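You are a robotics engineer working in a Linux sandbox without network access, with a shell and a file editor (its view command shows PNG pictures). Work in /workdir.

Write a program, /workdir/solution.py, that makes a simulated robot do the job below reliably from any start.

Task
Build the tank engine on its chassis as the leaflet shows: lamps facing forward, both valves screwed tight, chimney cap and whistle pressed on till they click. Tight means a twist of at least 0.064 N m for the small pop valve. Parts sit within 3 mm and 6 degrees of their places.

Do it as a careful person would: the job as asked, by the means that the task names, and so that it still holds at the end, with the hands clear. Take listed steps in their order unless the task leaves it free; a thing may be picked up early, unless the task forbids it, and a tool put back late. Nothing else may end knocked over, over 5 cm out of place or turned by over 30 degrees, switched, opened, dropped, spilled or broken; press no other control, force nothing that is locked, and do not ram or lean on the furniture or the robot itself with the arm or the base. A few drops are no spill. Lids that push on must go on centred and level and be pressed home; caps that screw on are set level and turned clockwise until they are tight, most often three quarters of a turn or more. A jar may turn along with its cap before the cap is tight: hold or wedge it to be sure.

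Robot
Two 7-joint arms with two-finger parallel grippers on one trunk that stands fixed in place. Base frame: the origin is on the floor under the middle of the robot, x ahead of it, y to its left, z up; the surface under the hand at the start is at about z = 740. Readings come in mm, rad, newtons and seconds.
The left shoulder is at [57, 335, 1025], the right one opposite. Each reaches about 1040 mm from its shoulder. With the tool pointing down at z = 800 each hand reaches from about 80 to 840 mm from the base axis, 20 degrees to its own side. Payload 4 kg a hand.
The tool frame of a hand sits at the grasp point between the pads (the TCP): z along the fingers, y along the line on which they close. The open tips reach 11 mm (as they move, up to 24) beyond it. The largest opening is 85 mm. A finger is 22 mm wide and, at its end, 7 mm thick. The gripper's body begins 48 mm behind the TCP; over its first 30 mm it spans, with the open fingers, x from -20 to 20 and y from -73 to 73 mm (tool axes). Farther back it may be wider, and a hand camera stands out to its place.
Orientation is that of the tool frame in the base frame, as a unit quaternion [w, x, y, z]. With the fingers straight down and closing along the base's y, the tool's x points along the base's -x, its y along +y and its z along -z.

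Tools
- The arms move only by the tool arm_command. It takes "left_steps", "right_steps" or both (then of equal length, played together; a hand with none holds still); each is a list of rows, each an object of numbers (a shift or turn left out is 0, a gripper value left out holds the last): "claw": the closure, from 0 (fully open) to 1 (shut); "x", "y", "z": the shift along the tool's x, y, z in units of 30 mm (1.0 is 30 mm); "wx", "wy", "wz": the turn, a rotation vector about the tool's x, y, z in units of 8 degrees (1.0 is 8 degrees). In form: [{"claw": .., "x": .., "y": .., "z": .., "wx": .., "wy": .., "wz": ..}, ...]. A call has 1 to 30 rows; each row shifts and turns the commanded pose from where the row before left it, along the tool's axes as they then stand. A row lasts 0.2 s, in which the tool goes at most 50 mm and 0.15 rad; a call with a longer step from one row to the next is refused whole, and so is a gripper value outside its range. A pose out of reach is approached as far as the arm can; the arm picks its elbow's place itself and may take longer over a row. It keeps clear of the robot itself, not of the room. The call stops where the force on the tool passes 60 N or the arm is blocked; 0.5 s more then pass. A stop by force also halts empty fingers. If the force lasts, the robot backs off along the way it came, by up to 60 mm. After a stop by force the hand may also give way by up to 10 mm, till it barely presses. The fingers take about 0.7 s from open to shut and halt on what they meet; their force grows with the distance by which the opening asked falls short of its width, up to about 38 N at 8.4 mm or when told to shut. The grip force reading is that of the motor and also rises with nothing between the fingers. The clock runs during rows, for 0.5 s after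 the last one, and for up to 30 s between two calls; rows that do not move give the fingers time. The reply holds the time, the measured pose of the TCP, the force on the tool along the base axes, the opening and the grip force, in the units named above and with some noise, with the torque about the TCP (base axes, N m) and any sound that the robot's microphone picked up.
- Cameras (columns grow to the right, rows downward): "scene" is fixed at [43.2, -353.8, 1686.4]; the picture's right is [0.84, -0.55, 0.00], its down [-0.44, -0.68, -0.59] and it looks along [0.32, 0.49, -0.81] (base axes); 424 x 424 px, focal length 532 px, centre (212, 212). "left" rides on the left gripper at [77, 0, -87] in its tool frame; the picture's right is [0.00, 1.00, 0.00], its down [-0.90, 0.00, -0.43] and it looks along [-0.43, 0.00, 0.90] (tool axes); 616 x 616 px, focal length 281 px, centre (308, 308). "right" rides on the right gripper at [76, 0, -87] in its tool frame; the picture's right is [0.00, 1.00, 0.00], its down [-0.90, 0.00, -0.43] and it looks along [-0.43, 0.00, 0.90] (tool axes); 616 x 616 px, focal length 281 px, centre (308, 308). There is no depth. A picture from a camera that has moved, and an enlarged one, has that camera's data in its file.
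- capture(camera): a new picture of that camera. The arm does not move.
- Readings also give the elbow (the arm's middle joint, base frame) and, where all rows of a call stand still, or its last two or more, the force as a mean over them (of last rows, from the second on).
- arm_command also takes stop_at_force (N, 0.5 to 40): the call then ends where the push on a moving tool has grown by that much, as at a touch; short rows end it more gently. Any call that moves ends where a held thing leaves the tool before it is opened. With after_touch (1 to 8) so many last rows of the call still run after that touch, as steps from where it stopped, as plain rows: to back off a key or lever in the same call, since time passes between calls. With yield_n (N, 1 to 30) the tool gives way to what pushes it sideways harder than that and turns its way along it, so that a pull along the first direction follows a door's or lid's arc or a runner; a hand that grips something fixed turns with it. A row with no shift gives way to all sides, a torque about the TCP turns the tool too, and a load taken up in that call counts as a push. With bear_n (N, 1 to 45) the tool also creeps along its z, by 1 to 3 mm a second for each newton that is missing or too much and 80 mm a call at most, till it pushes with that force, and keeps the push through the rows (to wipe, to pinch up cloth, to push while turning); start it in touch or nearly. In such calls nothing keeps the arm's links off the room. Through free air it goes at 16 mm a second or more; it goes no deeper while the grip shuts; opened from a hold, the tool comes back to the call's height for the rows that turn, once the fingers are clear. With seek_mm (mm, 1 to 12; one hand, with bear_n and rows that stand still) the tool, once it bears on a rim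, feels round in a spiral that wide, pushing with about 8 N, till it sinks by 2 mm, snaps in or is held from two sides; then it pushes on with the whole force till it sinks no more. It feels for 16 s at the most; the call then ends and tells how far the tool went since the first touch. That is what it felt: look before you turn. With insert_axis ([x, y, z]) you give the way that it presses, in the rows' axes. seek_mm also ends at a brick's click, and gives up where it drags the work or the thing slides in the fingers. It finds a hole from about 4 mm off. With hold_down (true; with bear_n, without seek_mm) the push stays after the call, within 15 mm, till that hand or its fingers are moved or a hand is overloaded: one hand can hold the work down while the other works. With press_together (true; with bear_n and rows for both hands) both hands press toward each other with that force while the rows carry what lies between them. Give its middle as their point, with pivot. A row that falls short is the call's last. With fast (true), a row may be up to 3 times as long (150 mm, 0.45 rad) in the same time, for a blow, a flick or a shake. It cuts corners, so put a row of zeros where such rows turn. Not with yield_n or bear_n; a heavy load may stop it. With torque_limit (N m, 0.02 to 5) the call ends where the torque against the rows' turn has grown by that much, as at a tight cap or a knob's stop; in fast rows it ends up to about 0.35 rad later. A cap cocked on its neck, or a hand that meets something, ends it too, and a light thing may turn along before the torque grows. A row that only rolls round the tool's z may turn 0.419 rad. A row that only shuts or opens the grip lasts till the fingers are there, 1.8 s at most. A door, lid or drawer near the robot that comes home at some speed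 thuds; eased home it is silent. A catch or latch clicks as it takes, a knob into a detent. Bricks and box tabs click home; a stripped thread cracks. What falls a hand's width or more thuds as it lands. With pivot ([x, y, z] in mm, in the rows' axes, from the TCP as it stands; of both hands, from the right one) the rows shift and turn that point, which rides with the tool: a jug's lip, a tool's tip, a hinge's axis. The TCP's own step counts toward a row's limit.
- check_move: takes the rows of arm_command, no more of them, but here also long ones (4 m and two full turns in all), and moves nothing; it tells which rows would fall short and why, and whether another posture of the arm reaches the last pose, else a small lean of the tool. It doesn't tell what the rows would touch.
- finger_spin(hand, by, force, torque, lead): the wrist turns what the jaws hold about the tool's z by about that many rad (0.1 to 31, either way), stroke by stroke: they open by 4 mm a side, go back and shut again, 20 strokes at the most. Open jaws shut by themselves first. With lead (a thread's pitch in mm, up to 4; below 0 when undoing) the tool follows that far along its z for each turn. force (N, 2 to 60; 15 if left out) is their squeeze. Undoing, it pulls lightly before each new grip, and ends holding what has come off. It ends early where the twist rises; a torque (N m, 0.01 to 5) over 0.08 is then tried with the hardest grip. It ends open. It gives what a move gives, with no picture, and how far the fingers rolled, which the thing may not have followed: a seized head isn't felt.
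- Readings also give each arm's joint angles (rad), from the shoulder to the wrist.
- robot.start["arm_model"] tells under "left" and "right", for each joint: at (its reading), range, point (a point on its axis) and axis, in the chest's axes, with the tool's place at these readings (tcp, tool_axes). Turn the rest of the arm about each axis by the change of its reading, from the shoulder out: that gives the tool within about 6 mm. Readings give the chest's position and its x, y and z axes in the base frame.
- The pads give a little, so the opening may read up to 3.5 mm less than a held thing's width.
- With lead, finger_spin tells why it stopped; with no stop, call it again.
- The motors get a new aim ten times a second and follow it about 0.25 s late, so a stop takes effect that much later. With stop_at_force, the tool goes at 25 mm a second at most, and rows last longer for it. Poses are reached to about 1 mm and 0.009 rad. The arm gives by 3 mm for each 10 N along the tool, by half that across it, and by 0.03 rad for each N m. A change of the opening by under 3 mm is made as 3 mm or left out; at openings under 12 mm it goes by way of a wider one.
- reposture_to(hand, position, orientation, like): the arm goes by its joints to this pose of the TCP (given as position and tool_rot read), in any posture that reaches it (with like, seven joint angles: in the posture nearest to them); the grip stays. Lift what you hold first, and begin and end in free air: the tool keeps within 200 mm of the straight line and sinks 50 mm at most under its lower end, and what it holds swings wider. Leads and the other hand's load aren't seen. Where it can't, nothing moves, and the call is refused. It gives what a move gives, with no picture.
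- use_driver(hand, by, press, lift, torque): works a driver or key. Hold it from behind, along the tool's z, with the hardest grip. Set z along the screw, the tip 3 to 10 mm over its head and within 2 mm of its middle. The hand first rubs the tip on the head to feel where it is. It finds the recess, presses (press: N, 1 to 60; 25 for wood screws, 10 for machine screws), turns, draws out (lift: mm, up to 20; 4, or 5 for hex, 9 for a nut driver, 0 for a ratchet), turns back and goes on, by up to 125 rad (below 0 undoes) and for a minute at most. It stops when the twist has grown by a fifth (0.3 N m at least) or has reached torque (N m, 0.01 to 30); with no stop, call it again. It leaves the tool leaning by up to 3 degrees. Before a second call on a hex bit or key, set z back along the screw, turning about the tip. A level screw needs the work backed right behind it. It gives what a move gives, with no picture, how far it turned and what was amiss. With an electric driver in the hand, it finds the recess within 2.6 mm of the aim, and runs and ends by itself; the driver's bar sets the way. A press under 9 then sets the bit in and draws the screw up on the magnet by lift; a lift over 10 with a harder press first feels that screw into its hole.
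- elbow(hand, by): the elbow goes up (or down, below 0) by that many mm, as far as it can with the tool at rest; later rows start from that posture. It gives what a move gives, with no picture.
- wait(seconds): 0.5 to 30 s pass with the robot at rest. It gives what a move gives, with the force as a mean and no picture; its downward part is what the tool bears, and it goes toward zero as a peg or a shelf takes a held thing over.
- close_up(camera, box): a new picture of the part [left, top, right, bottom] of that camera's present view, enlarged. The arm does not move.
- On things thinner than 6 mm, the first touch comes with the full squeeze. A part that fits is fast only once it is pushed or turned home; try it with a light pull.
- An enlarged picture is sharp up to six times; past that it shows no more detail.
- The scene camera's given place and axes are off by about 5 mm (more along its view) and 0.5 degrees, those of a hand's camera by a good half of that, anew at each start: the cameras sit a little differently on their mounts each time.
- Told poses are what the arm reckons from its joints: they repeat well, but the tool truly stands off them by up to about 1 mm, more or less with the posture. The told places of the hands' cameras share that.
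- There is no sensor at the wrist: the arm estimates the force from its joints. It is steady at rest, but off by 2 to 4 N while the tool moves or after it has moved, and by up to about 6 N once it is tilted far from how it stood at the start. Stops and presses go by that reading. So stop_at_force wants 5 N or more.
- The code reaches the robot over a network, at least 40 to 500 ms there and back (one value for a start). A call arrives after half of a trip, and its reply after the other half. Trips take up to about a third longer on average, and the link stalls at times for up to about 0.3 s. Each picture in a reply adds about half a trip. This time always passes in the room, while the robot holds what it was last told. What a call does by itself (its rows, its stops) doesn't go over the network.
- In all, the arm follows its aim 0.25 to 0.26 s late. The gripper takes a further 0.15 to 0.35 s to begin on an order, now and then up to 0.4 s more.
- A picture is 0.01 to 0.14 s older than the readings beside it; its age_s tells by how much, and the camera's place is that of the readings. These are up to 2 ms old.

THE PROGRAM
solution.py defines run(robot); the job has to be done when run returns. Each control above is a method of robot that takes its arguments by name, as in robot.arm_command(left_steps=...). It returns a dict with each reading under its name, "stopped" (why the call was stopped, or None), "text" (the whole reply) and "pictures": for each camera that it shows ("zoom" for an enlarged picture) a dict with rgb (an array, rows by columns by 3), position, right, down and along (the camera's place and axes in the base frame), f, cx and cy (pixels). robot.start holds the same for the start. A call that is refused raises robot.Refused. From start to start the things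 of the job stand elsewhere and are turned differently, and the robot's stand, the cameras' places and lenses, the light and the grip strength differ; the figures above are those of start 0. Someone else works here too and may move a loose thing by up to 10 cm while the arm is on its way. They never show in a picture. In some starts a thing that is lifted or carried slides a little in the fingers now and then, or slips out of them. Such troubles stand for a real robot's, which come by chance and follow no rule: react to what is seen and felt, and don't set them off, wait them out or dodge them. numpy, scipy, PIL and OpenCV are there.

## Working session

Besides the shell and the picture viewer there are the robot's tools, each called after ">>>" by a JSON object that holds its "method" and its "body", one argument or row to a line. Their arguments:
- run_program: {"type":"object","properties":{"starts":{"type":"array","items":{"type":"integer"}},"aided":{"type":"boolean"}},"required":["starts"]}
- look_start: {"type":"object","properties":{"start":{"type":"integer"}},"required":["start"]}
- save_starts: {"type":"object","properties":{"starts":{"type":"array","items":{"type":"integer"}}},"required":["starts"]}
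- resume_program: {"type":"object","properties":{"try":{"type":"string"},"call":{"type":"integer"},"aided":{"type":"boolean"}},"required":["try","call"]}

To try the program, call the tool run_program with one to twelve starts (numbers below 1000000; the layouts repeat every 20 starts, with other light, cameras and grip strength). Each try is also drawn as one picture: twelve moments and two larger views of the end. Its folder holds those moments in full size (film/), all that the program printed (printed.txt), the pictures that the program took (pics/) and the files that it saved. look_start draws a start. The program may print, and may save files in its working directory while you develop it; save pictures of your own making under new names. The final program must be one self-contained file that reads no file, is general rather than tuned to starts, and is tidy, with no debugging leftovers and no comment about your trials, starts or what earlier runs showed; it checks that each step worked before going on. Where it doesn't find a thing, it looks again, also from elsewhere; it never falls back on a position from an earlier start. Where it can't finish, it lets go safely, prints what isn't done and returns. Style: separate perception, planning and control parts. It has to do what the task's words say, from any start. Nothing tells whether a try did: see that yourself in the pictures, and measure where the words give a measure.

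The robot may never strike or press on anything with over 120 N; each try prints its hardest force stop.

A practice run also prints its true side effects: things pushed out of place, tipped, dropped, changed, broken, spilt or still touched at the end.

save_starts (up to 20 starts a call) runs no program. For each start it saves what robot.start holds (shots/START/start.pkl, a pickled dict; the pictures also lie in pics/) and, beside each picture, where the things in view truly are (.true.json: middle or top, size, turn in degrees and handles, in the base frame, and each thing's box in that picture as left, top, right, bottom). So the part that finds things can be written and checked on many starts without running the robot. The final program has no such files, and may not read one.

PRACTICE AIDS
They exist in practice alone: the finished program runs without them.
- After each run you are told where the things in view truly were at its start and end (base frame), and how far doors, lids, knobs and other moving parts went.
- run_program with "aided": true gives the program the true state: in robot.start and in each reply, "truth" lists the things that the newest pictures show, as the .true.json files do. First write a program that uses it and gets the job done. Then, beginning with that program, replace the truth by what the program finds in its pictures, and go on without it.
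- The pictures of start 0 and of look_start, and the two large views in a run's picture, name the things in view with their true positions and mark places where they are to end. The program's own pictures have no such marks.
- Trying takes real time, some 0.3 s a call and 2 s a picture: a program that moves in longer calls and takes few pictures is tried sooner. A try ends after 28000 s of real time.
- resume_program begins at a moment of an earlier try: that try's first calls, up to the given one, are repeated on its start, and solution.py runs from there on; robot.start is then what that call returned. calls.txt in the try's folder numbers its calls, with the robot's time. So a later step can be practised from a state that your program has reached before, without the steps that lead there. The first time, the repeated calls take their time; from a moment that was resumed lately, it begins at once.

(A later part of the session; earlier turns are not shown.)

```bash
cd /workdir && cat src/e_control.py
```

```text
# ======================================================================================
# Control
# ======================================================================================

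ROW_SHIFT, ROW_TURN, ROWS = 45.0, 0.14, 30      # the longest row used, in mm and rad, and the rows in a call
LADEN_SHIFT = 30.0  # the longest row with a part in the hand
SQUEEZE = 10.0      # the fingers are asked to close this far into a part, which gives their full force
PARKING = {'left': (350.0, 660.0, 1080.0), 'right': (330.0, -560.0, 1080.0)}


class Setback(Exception):
    """A step did not work out. The job goes on from what a new look round `spot` shows."""

    def __init__(self, message, spot=None):
        super().__init__(message)
        self.spot = spot


class OutOfReach(Setback):
    """The arm cannot take a pose. It has not moved."""


def raised(T, height):
    return shift(z=height) @ T


def paced(start, legs, speed=ROW_SHIFT):
    """Poses one row apart along the legs of a way, slower at both ends of each leg."""
    poses = []
    for leg in legs:
        path = [poses[-1] if poses else start] + list(leg)
        steps = np.array([difference(b, a) for a, b in zip(path, path[1:])])
        lengths = np.maximum(np.linalg.norm(steps[:, :3], axis=1) / speed, np.linalg.norm(steps[:, 3:], axis=1) / ROW_TURN) + 1e-9
        ends = np.cumsum(lengths)
        for count in itertools.count(1):
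            marks = np.arange(count) + 0.5
            shares = np.minimum(1, np.minimum(marks, count - marks) / (1.5 if speed > 5 else 0.5))
            if shares.sum() >= ends[-1]:
                break
        for mark in np.cumsum(shares) / shares.sum() * ends[-1] if ends[-1] > 1e-4 else ():
            i = min(np.searchsorted(ends, mark), len(ends) - 1)
            poses.append(nudged(path[i], steps[i] * (1 - (ends[i] - mark) / lengths[i])))
    return poses


def rows_for(start, poses):
    rows = []
    for before, after in zip([start] + list(poses), poses):
        step = inverse(before) @ after
        values = np.concatenate([step[:3, 3] / 30, np.degrees(rotation_vector(step[:3, :3])) / 8])
        rows.append(dict(zip(('x', 'y', 'z', 'wx', 'wy', 'wz'), values.tolist())))
    return rows


class Link:
    """The calls to the robot, with the newest readings."""

    def __init__(self, robot):
        self.robot, self.readings = robot, dict(robot.start)

    def call(self, control, **arguments):
        try:
            reply = getattr(self.robot, control)(**arguments)
        except self.robot.Refused as refusal:
            raise Setback(f'{control} was refused: {refusal}') from None
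        self.readings.update(reply)
        return reply


@dataclass
class Load:
    """A thing in the fingers."""
    thing: Thing
    pose: np.ndarray        # in the tool frame
    width: float
    source: np.ndarray      # where it was taken from


class Arm:
    """An arm with its gripper and camera. Rows move a commanded pose that cannot be read; `aim` keeps track of it."""

    def __init__(self, link, side):
        self.link, self.side, self.load = link, side, None
        model = link.robot.start['arm_model'][side]
        self.roll_sign = np.sign(np.dot(model['axis'][-1], np.array(model['tool_axes'])[:, 2]))
        self.camera, self.posture = View(link.robot.start['pictures'][side]), list(self.reading('joint angles'))
        self.offset, self.mount = np.zeros(3), np.eye(4)      # corrections to the told places of the tool and the camera
        self.aim, self.lens = self.tool, inverse(self.tool) @ self.camera.told

    def reading(self, name):
        return self.link.readings[f'{self.side}_{name}']

    @property
    def tool(self):
        w, x, y, z = self.reading('tool_rot')
        return pose(Rotation.from_quat([x, y, z, w]).as_matrix(), self.reading('position') + self.offset)

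    @property
    def gap(self):
        return float(np.clip(self.reading('finger_gap'), 0, FULL_GAP))

    @property
    def roll(self):
        return self.roll_sign * math.degrees(self.reading('joint angles')[-1])

    @property
    def parked(self):
        return np.linalg.norm(self.tool[:3, 3] - PARKING[self.side]) < 20

    @property
    def twisted(self):
        """Whether the joints at the shoulder or in the forearm have crept toward their stops."""
        swivel, lift, upper_arm, _, forearm, _, _ = self.reading('joint angles')
        return max(abs(swivel), abs(upper_arm), abs(forearm)) > 1.9 or lift < -0.25

    def outline(self, gap=None):
        """Points on the hand and on what it holds, in the tool frame."""
        points = [hand_points(self.gap)] + ([] if gap is None else [hand_points(gap)])
        if self.load:
            points.append(apply(self.load.pose, self.load.thing.kind.mesh.surface(6.0)[0]))
        return np.concatenate(points)

    def send(self, poses, gap=None, **options):
        """Plays the poses row by row and tells why it stopped, if it did."""
        for first in range(0, len(poses), ROWS):
            chunk = poses[first:first + ROWS]
            rows = rows_for(self.aim, chunk)
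            if gap is not None:
                rows[0]['claw'] = float(np.clip(1 - gap / FULL_GAP, 0, 1))
            stopped = self.link.call('arm_command', **{f'{self.side}_steps': rows}, **options)['stopped']
            self.aim = self.tool if stopped or 'bear_n' in options else chunk[-1]
            if self.load and ('left the tool' in (stopped or '') or self.gap < max(self.load.width - SQUEEZE, 0) + 1.5):
                thing, thing.pose, thing.lost, self.load = self.load.thing, self.tool @ self.load.pose, True, None
                raise Setback(f'the {thing.kind.name} slipped out of the fingers', thing.middle)
            if stopped:
                return stopped
        return None

    def move(self, *legs, gap=None):
        """Goes through free air."""
        poses = paced(self.aim, legs, LADEN_SHIFT if self.load else ROW_SHIFT)
        if not poses and gap is None:
            return
        poses = poses or [self.aim]
        length = np.linalg.norm(poses[-1][:3, 3] - self.aim[:3, 3])
        stopped = self.send(poses, gap)
        error = difference(self.tool, self.aim)
        astray = np.linalg.norm(error[:3]) > 3 or np.linalg.norm(error[3:]) > 0.04
        self.aim = nudged(self.aim, error * (1 if astray else 0.5 * (length > 15)))
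        if stopped or np.linalg.norm(error[:3]) > 8 or np.linalg.norm(error[3:]) > 0.1:
            raise Setback(f'the {self.side} arm did not arrive ({stopped or "it fell short"})', self.tool[:3, 3])

    def settle(self, goal, tolerance=0.3):
        """Trims the commanded pose until the tool stands at the goal, against the friction in the joints."""
        for _ in range(4):
            error = difference(goal, self.tool)
            if np.linalg.norm(error[:2]) < tolerance and abs(error[2]) < 2 * tolerance and np.linalg.norm(error[3:]) < 0.012:
                break
            self.send(paced(self.aim, [[nudged(self.aim, error)]]))

    def lower(self, depth, force=8.0, speed=2.0):
        """Goes slowly down by so much and tells whether it met something."""
        return bool(self.send(paced(self.aim, [[raised(self.aim, -depth)]], speed), stop_at_force=force))

    def bear(self, force, rows=10, **options):
        """Presses straight down with a force and tells whether a click was heard."""
        self.send([self.aim] * rows, bear_n=force, insert_axis=(-Z @ self.aim[:3, :3]).tolist(), **options)
        return 'click' in self.link.readings['text']

    def set_gap(self, gap):
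        self.send([self.aim], gap)

    def untwist(self):
        """Takes the posture nearest to the first one, leaving the tool where it is."""
        self.link.call('reposture_to', hand=self.side, position=self.reading('position'), orientation=self.reading('tool_rot'),
                       like=self.posture[:-1] + list(self.reading('joint angles')[-1:]))
        self.aim = self.tool

    def reaches(self, poses):
        """Whether the arm can go through these poses, each of which may be far from the one before."""
        return not self.link.call('check_move', **{f'{self.side}_steps': rows_for(self.aim, poses)}).get(
            f'{self.side} hand would fall short')

    def look(self, points=None, margin=12.0):
        """A picture of the hand's camera, enlarged round the points with a margin in mm."""
        camera, size = self.camera, int(self.camera.size[0])
        camera.told = self.tool @ self.lens
        camera.set_mount(self.mount)
        if points is None:
            picture = self.link.call('capture', camera=self.side)['pictures'][self.side]
        else:
            pixels, depths = camera.project(points)
            low, high = np.clip(pixels.min(0), 0, size), np.clip(pixels.max(0), 0, size)
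            side = int(np.clip((high - low).max() + 2 * margin * camera.f / np.median(depths), size / 6 + 1, size))
            left, top = np.clip((low + high - side) / 2, 0, size - side).astype(int).tolist()
            picture = self.link.call('close_up', camera=self.side, box=[left, top, left + side, top + side])['pictures']['zoom']
        picture = dict(picture, position=picture['position'] + self.offset)
        return View(picture, self.mount, [(finger_mesh(round(self.gap)), self.tool)], camera.tints)


class Rig:
    """Both arms among the things of a scene. One works at a time while the other is parked."""

    def __init__(self, robot, scene):
        self.scene, self.link = scene, Link(robot)
        self.arms = {side: Arm(self.link, side) for side in SHOULDERS}

    def heights(self, arm, margin):
        return self.scene.heights(arm.load and arm.load.thing, margin=margin)

    def above(self, arm, tool, least=0.0, gap=None):
        """A pose over this one at which the hand is clear of everything, at least so much higher."""
        return raised(tool, max(self.heights(arm, 2).lift_for(arm.outline(gap), tool[None], 6)[0], least))

    def withdraw(self, arm):
        arm.move([self.above(arm, arm.aim, 45)])

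    def claim(self, arm):
        """Parks the other arm, and gives this one an easy posture if it has lost that."""
        for other in self.arms.values():
            if other is not arm:
                self.park(other)
        if arm.twisted:
            self.park(arm)
            arm.untwist()

    def park(self, arm):
        if not arm.parked:
            poses = np.array([tool_pose(PARKING[arm.side], yaw) for yaw in range(0, 360, 15)])
            self.travel(arm, poses[np.argmin(abs(arm_shape(arm.side, poses)[2] - np.clip(arm.roll, -120, 120)))])

    def travel(self, arm, goal, gap=None):
        """Takes the tool over everything to the goal. The fingers change their opening once they are clear."""
        for up, across, down in route(arm.side, arm.aim, goal, arm.roll, self.heights(arm, 8), arm.outline(gap)):
            if arm.reaches(up + across[1::2] + down):
                if gap is None or abs(gap - arm.gap) < 0.5:
                    return arm.move(up, across, down)
                arm.move(up)
                return arm.move(across, down, gap=gap)
        self.scene.refused.append((arm.side, goal))
        raise OutOfReach(f'the {arm.side} arm cannot get there')

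    def rehearse(self, arm, *tools):
        """Makes sure, without moving, that the arm can go down to each of these poses in turn."""
        path, at, roll, heights = [], arm.aim, arm.roll, self.heights(arm, 8)
        for tool in tools:
            up, across, down = route(arm.side, at, tool, roll, heights, arm.outline())[0]
            path += up + across[3::4] + down
            at, roll = tool, arm_shape(arm.side, tool)[2]
            if not arm.reaches(path):
                self.scene.refused.append((arm.side, tool))
                raise OutOfReach(f'the {arm.side} arm cannot take the planned grip')
```

```bash
cd /workdir && cat src/f_job.py; cat dev/trace.py; cat dev/t.sh dev/ed.py dev/tr.py
```

```text
# ======================================================================================
# The job
# ======================================================================================

def corners_of(thing):
    return apply(thing.pose, thing.kind.mesh.corners)


def square(spot, half):
    return np.array([spot[0] - half, spot[1] - half, spot[0] + half, spot[1] + half])


class Scout:
    """Takes the cameras round and keeps the scene up to date."""

    def __init__(self, rig):
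        self.rig, self.scene = rig, rig.scene
        self.rounds = 0

    def view(self, spot, half, distance=300.0, slant=0.0, headings=range(0, 360, 30)):
        """A view of what is within `half` of the spot, from the easiest heading, as a list of one, or of none if no arm gets there."""
        options = []
        for arm in self.rig.arms.values():
            tools = np.array([viewpoint(spot, heading, slant, distance) for heading in headings])
            tools[:, 2, 3] += self.rig.heights(arm, 2).lift_for(hand_points(FULL_GAP), tools, 20)
            costs = strain(arm.side, tools) + 12 * arm.parked + 0.04 * abs(arm_shape(arm.side, tools)[2] - arm.roll)
            options += [(cost, arm, tool) for cost, tool in zip(costs, tools) if np.isfinite(cost)]
        for _, arm, tool in sorted(options, key=lambda option: option[0])[:5]:
            with contextlib.suppress(OutOfReach):
                self.rig.claim(arm)
                self.rig.travel(arm, tool, FULL_GAP)
                return [arm.look(half and spot + rectangle(half, half, 0, half), 0)]
        return []

    def circle(self, spot, half, distance):
        """Views of a spot from three sides, other ones each time."""
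        self.rounds += 1
        return [view for k in range(3) for view in
                self.view(spot, half, distance, -22, 43 * self.rounds + 120 * k + np.array([0, -20, 20, -40, 40]))]

    def sweep(self, zone, slant):
        """Views that cover a zone (x0, y0, x1, y1) and overlap by half."""
        xs, ys = (np.linspace(low + 100, high - 100, math.ceil((high - low - 200) / step) + 1)
                  for low, high, step in zip(zone[:2], zone[2:], (195, 135)))
        return [view for k, y in enumerate(ys) for x in xs[::(-1) ** k]
                for view in self.view(np.array([x, y, BOARD_TOP]), 140, slant=slant)]

    def find_bench(self):
        """Finds the board, the chassis on it and the leaflet behind, and calibrates the cameras."""
        scene, views, leaflet = self.scene, [], None
        for spots in ([(450, 450), (450, 200), (450, -50)], [(350, -300), (560, 50), (560, 350), (350, 600)]):
            for spot in spots:
                views += self.view(np.array([*spot, TABLE_TOP]), None, 430, headings=(60, 90, 120, 240, 270, 300))
            scene.board = find_sheet(BOARD, views, (), (480, 120), (200, 330))
            if scene.board:
                centre = scene.board.pose[:2, 3]
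                find_things(scene, views, [] if scene.things else [CHASSIS], np.concatenate([centre - (100, 220), centre + (100, 220)]), bar=0.65)
                leaflet = find_sheet(CARD, views, scene.bodies(), centre + (240, 0), (77, 220))
                if leaflet and scene.things:
                    break
        if not scene.things:
            return False
        scene.chassis = scene.things[0]
        scene.things += [leaflet] if leaflet else []
        for k, arm in enumerate(sorted(self.rig.arms.values(), key=lambda arm: arm.parked)):
            self.calibrate(arm, k == 0)
            for view in views:
                if view.tints is arm.camera.tints:
                    view.set_mount(arm.mount)
        scene.board.pose = fit_sheet(BOARD, scene.board.pose, views, scene.bodies()).pose
        return True

    def calibrate(self, arm, first):
        """Finds how the camera sits on the hand from four views of the chassis. The second arm adopts the first one's frame."""
        chassis, views, front = self.scene.chassis, [], (110, 0, FOOTPLATE)
        spot = apply(chassis.pose, front)
        tools = np.array([tool_pose(spot + Z * 75, yaw) for yaw in range(0, 360, 10)])
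        rolls = arm_shape(arm.side, tools)[2]
        self.rig.claim(arm)
        for k, roll in enumerate(np.copysign(1, arm.roll) * np.array([135, 45, -45, -135])):
            with contextlib.suppress(OutOfReach):
                self.rig.travel(arm, raised(tools[np.argmin(abs(rolls - roll))], 70 * (k % 2)), FULL_GAP)
                views.append(arm.look(spot + rectangle(70, 70, 0, 70), 0))
        if len(views) > 1:
            known = looseness(chassis.pose, (6, 6, 0.5), (0.15, 0.15, 2))
            seen = fit(CHASSIS.mesh, chassis.pose, views, known, (), (8, 5, 3, 2, 1.2), mount=np.eye(4)).pose
            if first:
                chassis.pose = seen
            arm.offset, arm.mount = apply(chassis.pose, front) - apply(seen, front), views[0].mount
            arm.aim = shift(*arm.offset) @ arm.aim

    def search(self, views, zone, tumbled):
        """Looks in the views for what is missing, and follows the leads with close views."""
        scene, followed = self.scene, []
        self.doubt(views)
        for lead in find_things(scene, views, scene.missing(), zone, tumbled):
            kind, spot = lead.thing.kind, lead.thing.middle
            before = [np.linalg.norm(other.middle - spot) for other in followed if other.kind is kind]
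            if kind in scene.missing() and len(before) < 3 and min(before, default=np.inf) > 25:
                followed.append(lead.thing)
                close = self.circle(spot, kind.mesh.radius + 35, 185 + 1.3 * kind.mesh.radius)
                find_things(scene, close, [kind], square(spot, 20 + kind.mesh.radius), tumbled, bar=0.72)

    def survey(self, needed):
        """Sweeps the board, then again from other sides and further out, until none of the needed kinds is missing."""
        scene = self.scene
        for margin, slant in [(28, 0), (28, -20), (120, 12)]:
            half = BOARD.mesh.high[:2] + margin
            zone = np.concatenate([scene.board.pose[:2, 3] - half, scene.board.pose[:2, 3] + half])
            self.search(self.sweep(zone, slant), zone, slant != 0 or any(thing.lost for thing in scene.things))
            if not set(needed) & set(scene.missing()):
                break

    def doubt(self, views):
        """Marks as lost the things that the views should show but do not."""
        for thing in self.scene.known(self.scene.board):
            inside = [view for view in views if view.within(view.project(thing.middle)[0], 15)]
            if inside and thing.kind is not CARD:
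                known = looseness(thing.pose, 1.2, 1.5, pivot=thing.middle)
                found = fit(thing.kind.mesh, thing.pose, inside, known, self.scene.bodies(thing), (2.5, 1.5))
                thing.lost = found.shown > 60 * (1 + thing.fast) and found.support < (0.2 if thing.fast else 0.28)

    def recheck(self, spot):
        """Looks round a spot and finds anew whatever is no longer where it was."""
        self.search(self.circle(np.array([*spot[:2], BOARD_TOP + 20]), 160, 330), square(spot, 150), True)

    def confirm(self, thing, views):
        """Measures a loose thing closely. It is lost if the views do not show it."""
        scene, kind = self.scene, thing.kind
        evidence = [Evidence(view, scene.known(thing)) for view in views]
        sighting = best_reading(sighted(kind, thing.pose, evidence, scene), evidence, scene, False, 0.06)
        if sighting.merit < 0.5:
            thing.lost = True
            raise Setback(f'the {kind.name} is not where it was', thing.middle)
        T = sighting.thing.pose
        known = lying_loose(kind, T, 1.5, levelled(kind, T, scene) is not None)
        thing.pose = fit(kind.mesh, T, views, known, scene.bodies(thing), (1.5, 1)).pose

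    def gauge(self, arm, view):
        """Measures how the held thing sits in the fingers."""
        thing, tool = arm.load.thing, arm.tool
        held, others = tool @ arm.load.pose, self.scene.bodies(thing)
        known = looseness(held, (1.0, 0.3, 1.0), (0.7, 3, 0.7), tool[:3, :3], apply(tool, [0, 0, 15]))
        thing.pose = fit(thing.kind.mesh, held, [view], with_symmetry(thing.kind, held, known), others, (4, 2, 1)).pose
        arm.load.pose = inverse(tool) @ thing.pose

    def line_up(self, arm, seat):
        """Measures the held part and its place in one picture; gives the tool pose at which the two meet."""
        scene, thing, base = self.scene, arm.load.thing, self.scene.holder(seat.on)
        place, thing.pose = scene.place_of(seat), arm.tool @ arm.load.pose
        view = arm.look(np.concatenate([corners_of(thing), apply(place, thing.kind.mesh.corners * [1, 1, 0])]), 20)
        self.gauge(arm, view)
        known = with_symmetry(base.kind, base.pose, looseness(base.pose, (2, 2, 0.2), (0.1, 0.1, 0.4), pivot=place[:3, 3]))
        seen = fit(base.kind.mesh, base.pose, [view], known, scene.bodies(base), (3, 2, 1)).pose
        return nearest_match(thing.kind, thing.pose, seen @ shift(*seat.at)) @ inverse(arm.load.pose)

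    def verify(self, arm, thing):
        """Makes sure that a part sits where it has been put."""
        scene, kind = self.scene, thing.kind
        view = arm.look(corners_of(thing), 20)
        known = with_symmetry(kind, thing.pose, looseness(thing.pose, (1, 1, 3), (3, 3, 3)))
        fit(kind.mesh, thing.pose, [view], known, scene.bodies(thing), (4, 2, 1))


class Builder:
    """Works through the leaflet."""

    def __init__(self, robot):
        self.scene = Scene()
        self.rig = Rig(robot, self.scene)
        self.scout = Scout(self.rig)
        self.unsure = []        # spots that need a new look

    def take(self, arm, move):
        """Looks at a loose part from just above, lowers the fingers round it, looks again and grips it."""
        rig, thing, planned = self.rig, move.thing, move.thing.pose
        grip, gap, name = inverse(planned) @ move.take.tool, opening(move.width, move.take.play), thing.kind.name
        rig.travel(arm, rig.above(arm, move.take.tool, 45, gap), gap)
        self.scout.confirm(thing, [arm.look(corners_of(thing), 20)])
        if not is_at(thing.kind, thing.pose, planned, 4, 7):
            raise Setback(f'the {name} lies otherwise than it seemed')
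        planned, tool = thing.pose, thing.pose @ grip
        depth = arm.aim[2, 3] - tool[2, 3]
        arm.move([raised(tool, depth)])
        if arm.lower(depth, speed=4):
            raise Setback(f'the fingers met something on their way to the {name}', thing.middle)
        arm.settle(tool, 0.7)
        self.scout.confirm(thing, [arm.look(corners_of(thing), 20)])
        if not is_at(thing.kind, thing.pose, planned, 3, 5):
            raise Setback(f'the {name} has moved', thing.middle)
        offset = difference(inverse(arm.tool) @ thing.pose @ grip, np.eye(4)) * [1, 0, 1, 0, 1, 0]
        arm.set_gap(move.width - SQUEEZE)
        if not -5.5 < arm.gap - move.width < 2.5:
            arm.set_gap(gap)
            raise Setback(f'the fingers did not close on the {name}', thing.middle)
        arm.load = Load(thing, nudged(np.eye(4), offset) @ inverse(grip), move.width, thing.pose)

    def release(self, arm, play):
        load, arm.load = arm.load, None
        arm.set_gap(opening(load.width, play))
        self.rig.withdraw(arm)

    def set_down(self, arm, target, play):
        """Lowers the held part at a free place until it touches, and lets go."""
        thing = arm.load.thing
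        self.rig.travel(arm, self.rig.above(arm, target @ inverse(arm.load.pose), 15))
        thing.pose = arm.tool @ arm.load.pose
        self.scout.gauge(arm, arm.look(corners_of(thing)))
        goal = nearest_match(thing.kind, thing.pose, target) @ inverse(arm.load.pose)
        depth = arm.aim[2, 3] - goal[2, 3]
        arm.move([raised(goal, depth)])
        arm.lower(depth - 4, speed=4) or arm.lower(9)
        thing.pose = arm.tool @ arm.load.pose
        self.release(arm, play)

    def put(self, arm, seat, move):
        """Lines the held part up with its seat, lowers it until it is felt to be in, and lets go."""
        rig, thing, hover = self.rig, arm.load.thing, move.leave.tool
        for attempt in range(4):
            rig.travel(arm, rig.above(arm, hover, seat.depth + HOVER))
            hover = goal = self.scout.line_up(arm, seat)
            if clearance(move.target.others, raised(goal, seat.drop), move.width, opening(move.width, move.leave.play)) < -1.5:
                raise Setback(f'the {thing.kind.name} has shifted in the fingers')
            height = arm.aim[2, 3] - goal[2, 3]
            arm.move([raised(goal, height)])
            if not arm.lower(height - seat.depth - 3, speed=4):
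                arm.settle(raised(goal, seat.depth + 3), 0.5)
                arm.lower(seat.depth + 8)
            print('  PUT', seat.name, (arm.tool[:3, 3] - goal[:3, 3]).round(1))
            if seat.joint == 'click':
                print('  CLICK', arm.bear(30), (arm.tool[:3, 3] - goal[:3, 3]).round(1))
            if arm.tool[2, 3] - goal[2, 3] < (3 if seat.joint == 'loose' else 9):
                thing.pose, thing.seat = nearest_match(thing.kind, thing.pose, self.scene.place_of(seat)), seat
                thing.fast = seat.joint != 'screw'
                self.release(arm, move.leave.play)
                return self.scout.verify(arm, thing)
        raise Setback(f'the {seat.name} does not go into its place', goal[:3, 3])

    def tighten(self, thing):
        thing.fast = True

    def advance(self, seat):
        """Takes one step toward having a part fast on this seat."""
        scene, rig = self.scene, self.rig
        if scene.holder(seat.name):
            return self.tighten(scene.holder(seat.name))
        if not scene.loose(seat.kind):
            return self.scout.survey([seat.kind])
        move = next_move(scene, seat)
        if not move:
            raise Setback(f'no grip is free for the {seat.name}', scene.loose(seat.kind)[0].middle)
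        arm = rig.arms[move.side]
        rig.claim(arm)
        rig.rehearse(arm, move.take.tool, move.leave.tool)
        self.take(arm, move)
        if np.allclose(move.target.pose, raised(scene.place_of(seat), seat.drop)):
            return self.put(arm, seat, move)
        move.thing.stopovers += 1
        self.set_down(arm, move.target.pose, move.leave.play)

    def recover(self):
        """Puts back what is in the hands and looks at the spots that are in doubt."""
        for arm in self.rig.arms.values():
            if arm.load:
                self.set_down(arm, arm.load.source, PLAY)
        while self.unsure:
            self.scout.recheck(self.unsure.pop())

    def undone(self):
        return [seat for seat in LEAFLET if not (self.scene.holder(seat.name) and self.scene.holder(seat.name).fast)]

    def build(self):
        tries = Counter()
        while self.undone() and tries[self.undone()[0].name] < 12:
            seat = self.undone()[0]
            tries[seat.name] += 1
            try:
                self.recover()
                self.advance(seat)
            except Setback as setback:
                print(f'{seat.name}: {setback}')
                self.unsure += [] if setback.spot is None else [setback.spot]


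def run(robot):
    builder = Builder(robot)
    if builder.scout.find_bench():
        builder.scout.survey(LOOSE_KINDS)
        builder.build()
    for arm in builder.rig.arms.values():
        builder.rig.park(arm)
    print('Not done:', ', '.join(seat.name for seat in builder.undone()) or 'nothing')
import pickle, time, traceback, sys, io
np.set_printoptions(precision=1,suppress=True,linewidth=200)
KINDS={k.name:k for k in LOOSE_KINDS+(CHASSIS,BOARD,CARD)}
MESHNAME={id(k.mesh):n for n,k in KINDS.items()}
LOG=[]; CALLS=[0]; PICS=[0]; TXT=open('trace.txt','w'); VIEWS={}; FINDS=[]
_print=print
def log(*a): _print(*a,file=TXT,flush=True)
def print(*a,**k):
    log('**',*a); _print('#%d'%CALLS[0],*a)
def v1(v,n=1): return '['+' '.join('%.*f'%(n,x) for x in v)+']'
_call=Link.call
def call(self,control,**a):
    r=_call(self,control,**a); CALLS[0]+=1
    if control in('arm_command','finger_spin','reposture_to','wait'):
        side='right' if 'right_steps' in a or a.get('hand')=='right' else 'left'
        rows=a.get(side+'_steps',[])
        log('   #%d %s %s n%d'%(CALLS[0],control[:4],side[0],len(rows)),' '.join('%s=%s'%(k[:4],v) for k,v in a.items() if not k.endswith('_steps') and k not in('insert_axis','hand')),'t%.0f'%r['time_s'],v1(r[side+'_position']),'F',v1(r[side+'_wrist_force'],0),'q'+v1(r[side+'_joint angles'])*(len(rows)>5 and len(a)==1 or not rows),'g',r[side+'_finger_gap'],r[side+'_grasp_force'],(r['stopped'] or '').replace('the force on the tool changed by as much as was asked','TOUCH').replace('stopped in ','').replace(' (%s hand)'%side,'').split('; the c')[0][:160],{k:str(v)[:200] for k,v in r.items() if not k.startswith(('left_','right_','chest','left joints','right joints','stopped')) and k not in('text','time_s','stopped','pictures','truth')} or '')
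    if control=='check_move' and any('fall short' in k for k in r): log('   #%d check'%CALLS[0],[str(v)[:260] for k,v in r.items() if 'fall short' in k])
    return r
Link.call=call
_look=Arm.look
def look(self,*a,**k):
    v=_look(self,*a,**k); v.call=PICS[0]; PICS[0]+=1; v.tool=self.tool; v.gap=self.gap; v.side=self.side
    VIEWS[v.call]=dict(tool=v.tool,gap=v.gap,mount=v.mount,side=v.side,offset=self.offset,by=traceback.extract_stack()[-2].name); return v
Arm.look=look
_fit=fit
def fit(mesh,start,views,known,others=(),reaches=(4,2,1),mount=None):
    r=_fit(mesh,start,views,known,others,reaches,mount); by=traceback.extract_stack()[-2].name
    if by!='sighted':
        name=MESHNAME.get(id(mesh),'?'); d=difference(r.pose,start)
        LOG.append(dict(name=name,start=start,known=known,others=[(MESHNAME.get(id(m),'?'),T) for m,T in others],reaches=reaches,pose=r.pose,support=r.support,shown=r.shown,views=[v.call for v in views],by=by))
        if by!='doubt' or r.support<.35: log('  fit[%d] %s %s'%(len(LOG)-1,by,name),[v.call for v in views],'at',v1(r.pose[:3,3]),'d',v1(d[:3]),v1(np.degrees(d[3:])),'sup %.2f n%d'%(r.support,r.shown),'' if mount is None else ('mount',v1(difference(views[0].mount,np.eye(4))*[1,1,1,57.3,57.3,57.3],2)))
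    return r
_reading=best_reading
def best_reading(s,evidence,*a,**k):
    r=_reading(s,evidence,*a,**k); T=r.thing.pose
    log('  read',r.thing.kind.name,v1(T[:3,3]),'yaw %.0f tilt %.0f'%(yaw_of(T),angle_between(T[:3,2],Z)),'s%.2f g%.2f m%.2f'%r[1:],'' if r is s else 'FLIP from m%.2f'%s.merit); return r
_find=find_things
def find_things(scene,views,wanted,zone,tumbled=False,**k):
    t0=time.process_time(); before=dump_scene(scene); old=list(scene.known()); r=_find(scene,views,wanted,zone,tumbled,**k)
    FINDS.append(dict(scene=before,views=[v.call for v in views],wanted=[w.name for w in wanted],zone=zone,tumbled=tumbled,k=k,after=dump_scene(scene),mounts=[v.mount for v in views]))
    left=[w.name for w in wanted]; [left.remove(t.kind.name) for t in scene.known() if t not in old]
    (print if left else log)('find[%d]'%(len(FINDS)-1),'views %d-%d'%(views[0].call,views[-1].call),'of %d'%len(wanted),'NOT',left,'leads',[(l.thing.kind.name,v1(l.thing.middle,0),round(l.merit,2)) for l in r[:3]],'%.0fs'%(time.process_time()-t0)); return r
_next=next_move
def next_move(s,seat):
    t0=time.process_time(); mv=_next(s,seat)
    if mv:
        d=lambda T:'yaw %.0f lean %.0f'%(yaw_of(swing(T[:3,2],-Z)@T@DOWN),angle_between(T[:3,2],-Z)); g=inverse(mv.thing.pose)@mv.take.tool
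        log('  plan %s %s cost %.0f w %.1f take[%.0f p%.1f %s] leave[%.0f p%.1f %s] tip %s to %s %.1fs'%(mv.thing.kind.name,mv.side,mv.cost,mv.width,mv.take.cost,mv.take.play,d(mv.take.tool),mv.leave.cost,mv.leave.play,d(mv.leave.tool),v1(apply(g,[0,0,finger_tip(mv.width)])),v1(mv.target.centre,0),time.process_time()-t0))
    return mv
STATES=[]
def dump_scene(s): return dict(things=[(t.kind.name,t.pose,t.seat and t.seat.name,t.fast,t.lost,t.stopovers) for t in s.things],board=s.board and s.board.pose,refused=list(s.refused))
def load_scene(d,s=None):
    s=s or Scene(); seats={x.name:x for x in LEAFLET}
    s.things=[Thing(KINDS[n],T,seats.get(x),*r) for n,T,x,*r in d['things']]; s.board=None if d['board'] is None else Thing(BOARD,d['board'])
    s.chassis=next((t for t in s.things if t.kind is CHASSIS),None); s.refused=list(d['refused']); return s
def dump_state(b,name):
    return dict(name=name,scene=dump_scene(b.scene),unsure=list(b.unsure),arms={s:(a.aim,a.mount,a.lens,a.roll_sign,a.camera.f,list(a.camera.tints),a.load and (b.scene.things.index(a.load.thing),a.load.pose,a.load.width,a.load.source),a.offset,a.posture) for s,a in b.rig.arms.items()},
      calls=CALLS[0],pics=PICS[0],readings={k:v for k,v in b.rig.link.readings.items() if k not in('pictures','truth')})
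def load_state(robot,st):
    class R: start=dict(st['readings'],pictures={s:dict(rgb=np.zeros((616,616,3),'u1'),f=st['arms'][s][4],cx=308,cy=308,right=X,down=Y,along=Z,position=X) for s in SHOULDERS})
    b=Builder(R); b.rig.link.robot=robot; load_scene(st['scene'],b.scene); b.unsure=list(st['unsure'])
    for s,a in b.rig.arms.items():
        a.aim,a.mount,a.lens,a.roll_sign,_,a.camera.tints,l,a.offset,a.posture=st['arms'][s]; a.load=l and Load(b.scene.things[l[0]],*l[1:])
    CALLS[0]=st['calls']; return b
def mark(b,name):
    STATES.append(dump_state(b,name)); log('== [%d] %s  call %d'%(len(STATES)-1,name,CALLS[0])); save()
def save(): pickle.dump(dict(log=LOG,states=STATES,views=VIEWS,finds=FINDS),open('trace.pkl','wb'))
_advance=Builder.advance
def advance(self,seat): mark(self,seat.name); return _advance(self,seat)
Builder.advance=advance
_recheck=Scout.recheck
_run=run
def guarded(f,*a):
    try: f(*a)
    except Exception: print(traceback.format_exc()[-1500:])
    save(); log('cpu %.0f'%time.process_time())
def run(robot): guarded(_run,robot)
#!/bin/bash
# t.sh run fromcall tocall [grep-v pattern]
d=$(ls -d /workdir/runs/$1* | head -1)
awk -v a=$2 -v b=$3 '{ if (match($0,/^   #[0-9]+/)) c=substr($0,5,RLENGTH-4)+0; if (c>=a && c<=b) print }' $d/trace.txt | grep -v "${4:-zzzz}" | sed 's/ arm_ / /; s/ stop=8.0/ s/; s/  */ /g; s/-0\.0\b/0/g; s/\b0\.0\b/0/g' | cut -c1-190
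def sub(f,a,b,n=1):
    f='/workdir/src/'+f if not f.startswith(('dev','/')) else f
    s=open(f).read(); assert a in s,(f,a); open(f,'w').write(s.replace(a,b) if n==0 else s.replace(a,b,n))
def between(f,a,b,new):
    f='/workdir/src/'+f if not f.startswith(('dev','/')) else f
    s=open(f).read(); i=s.index(a); j=s.index(b,i+1) if b else len(s); open(f,'w').write(s[:i]+new+s[j:])
exec(open('/workdir/dev/lib.py').read())
KINDS={k.name:k for k in LOOSE_KINDS+(CHASSIS,BOARD,CARD)}
def load_scene(d,s=None):
    s=s or Scene(); seats={x.name:x for x in LEAFLET}
    s.things=[Thing(KINDS[n],T,seats.get(x),*r) for n,T,x,*r in d['things']]; s.board=None if d['board'] is None else Thing(BOARD,d['board'])
    s.chassis=next((t for t in s.things if t.kind is CHASSIS),None); s.refused=list(d['refused']); return s
class Run:
    def __init__(s,name):
        s.dir=name if os.path.isdir(name) else sorted(glob.glob('/workdir/runs/%s*'%name))[0]; s.__dict__.update(pickle.load(open(s.dir+'/trace.pkl','rb')))
        s.files=sorted(glob.glob(s.dir+'/pics/*.png'),key=lambda f:int(os.path.basename(f).split('_')[0])); s.files=s.files[len(s.files)-len(s.views):]; s.tints={'left':[],'right':[]}
        for st in s.states[-1:]: s.tints={k:list(a[5]) for k,a in st['arms'].items()}
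    def view(s,i,mount=None):
        d=s.views[i]; p=load(s.files[i]); p['position']=p['position']+d.get('offset',0); v=View(p,d['mount'] if mount is None else mount,[(finger_mesh(round(d['gap'])),d['tool'])],s.tints[d['side']]); v.side=d['side']; v.tool=d['tool']; v.call=i; return v
    def find(s,k):
        f=s.finds[k]; return load_scene(f['scene']),[s.view(i,m) for i,m in zip(f['views'],f['mounts'])],[KINDS[n] for n in f['wanted']],f['zone'],f['tumbled']
    def show(s,k,size=400,crop=1.5,j=0,**kw):
        l=s.log[k]; return draw(s.view(l['views'][j]),[(KINDS[l['name']].mesh,l['pose'])],crop=crop,size=size,others=[(KINDS[n].mesh,T) for n,T in l['others']],**kw)
    def scene(s,k=-1): return load_scene(s.states[k]['scene'])
```

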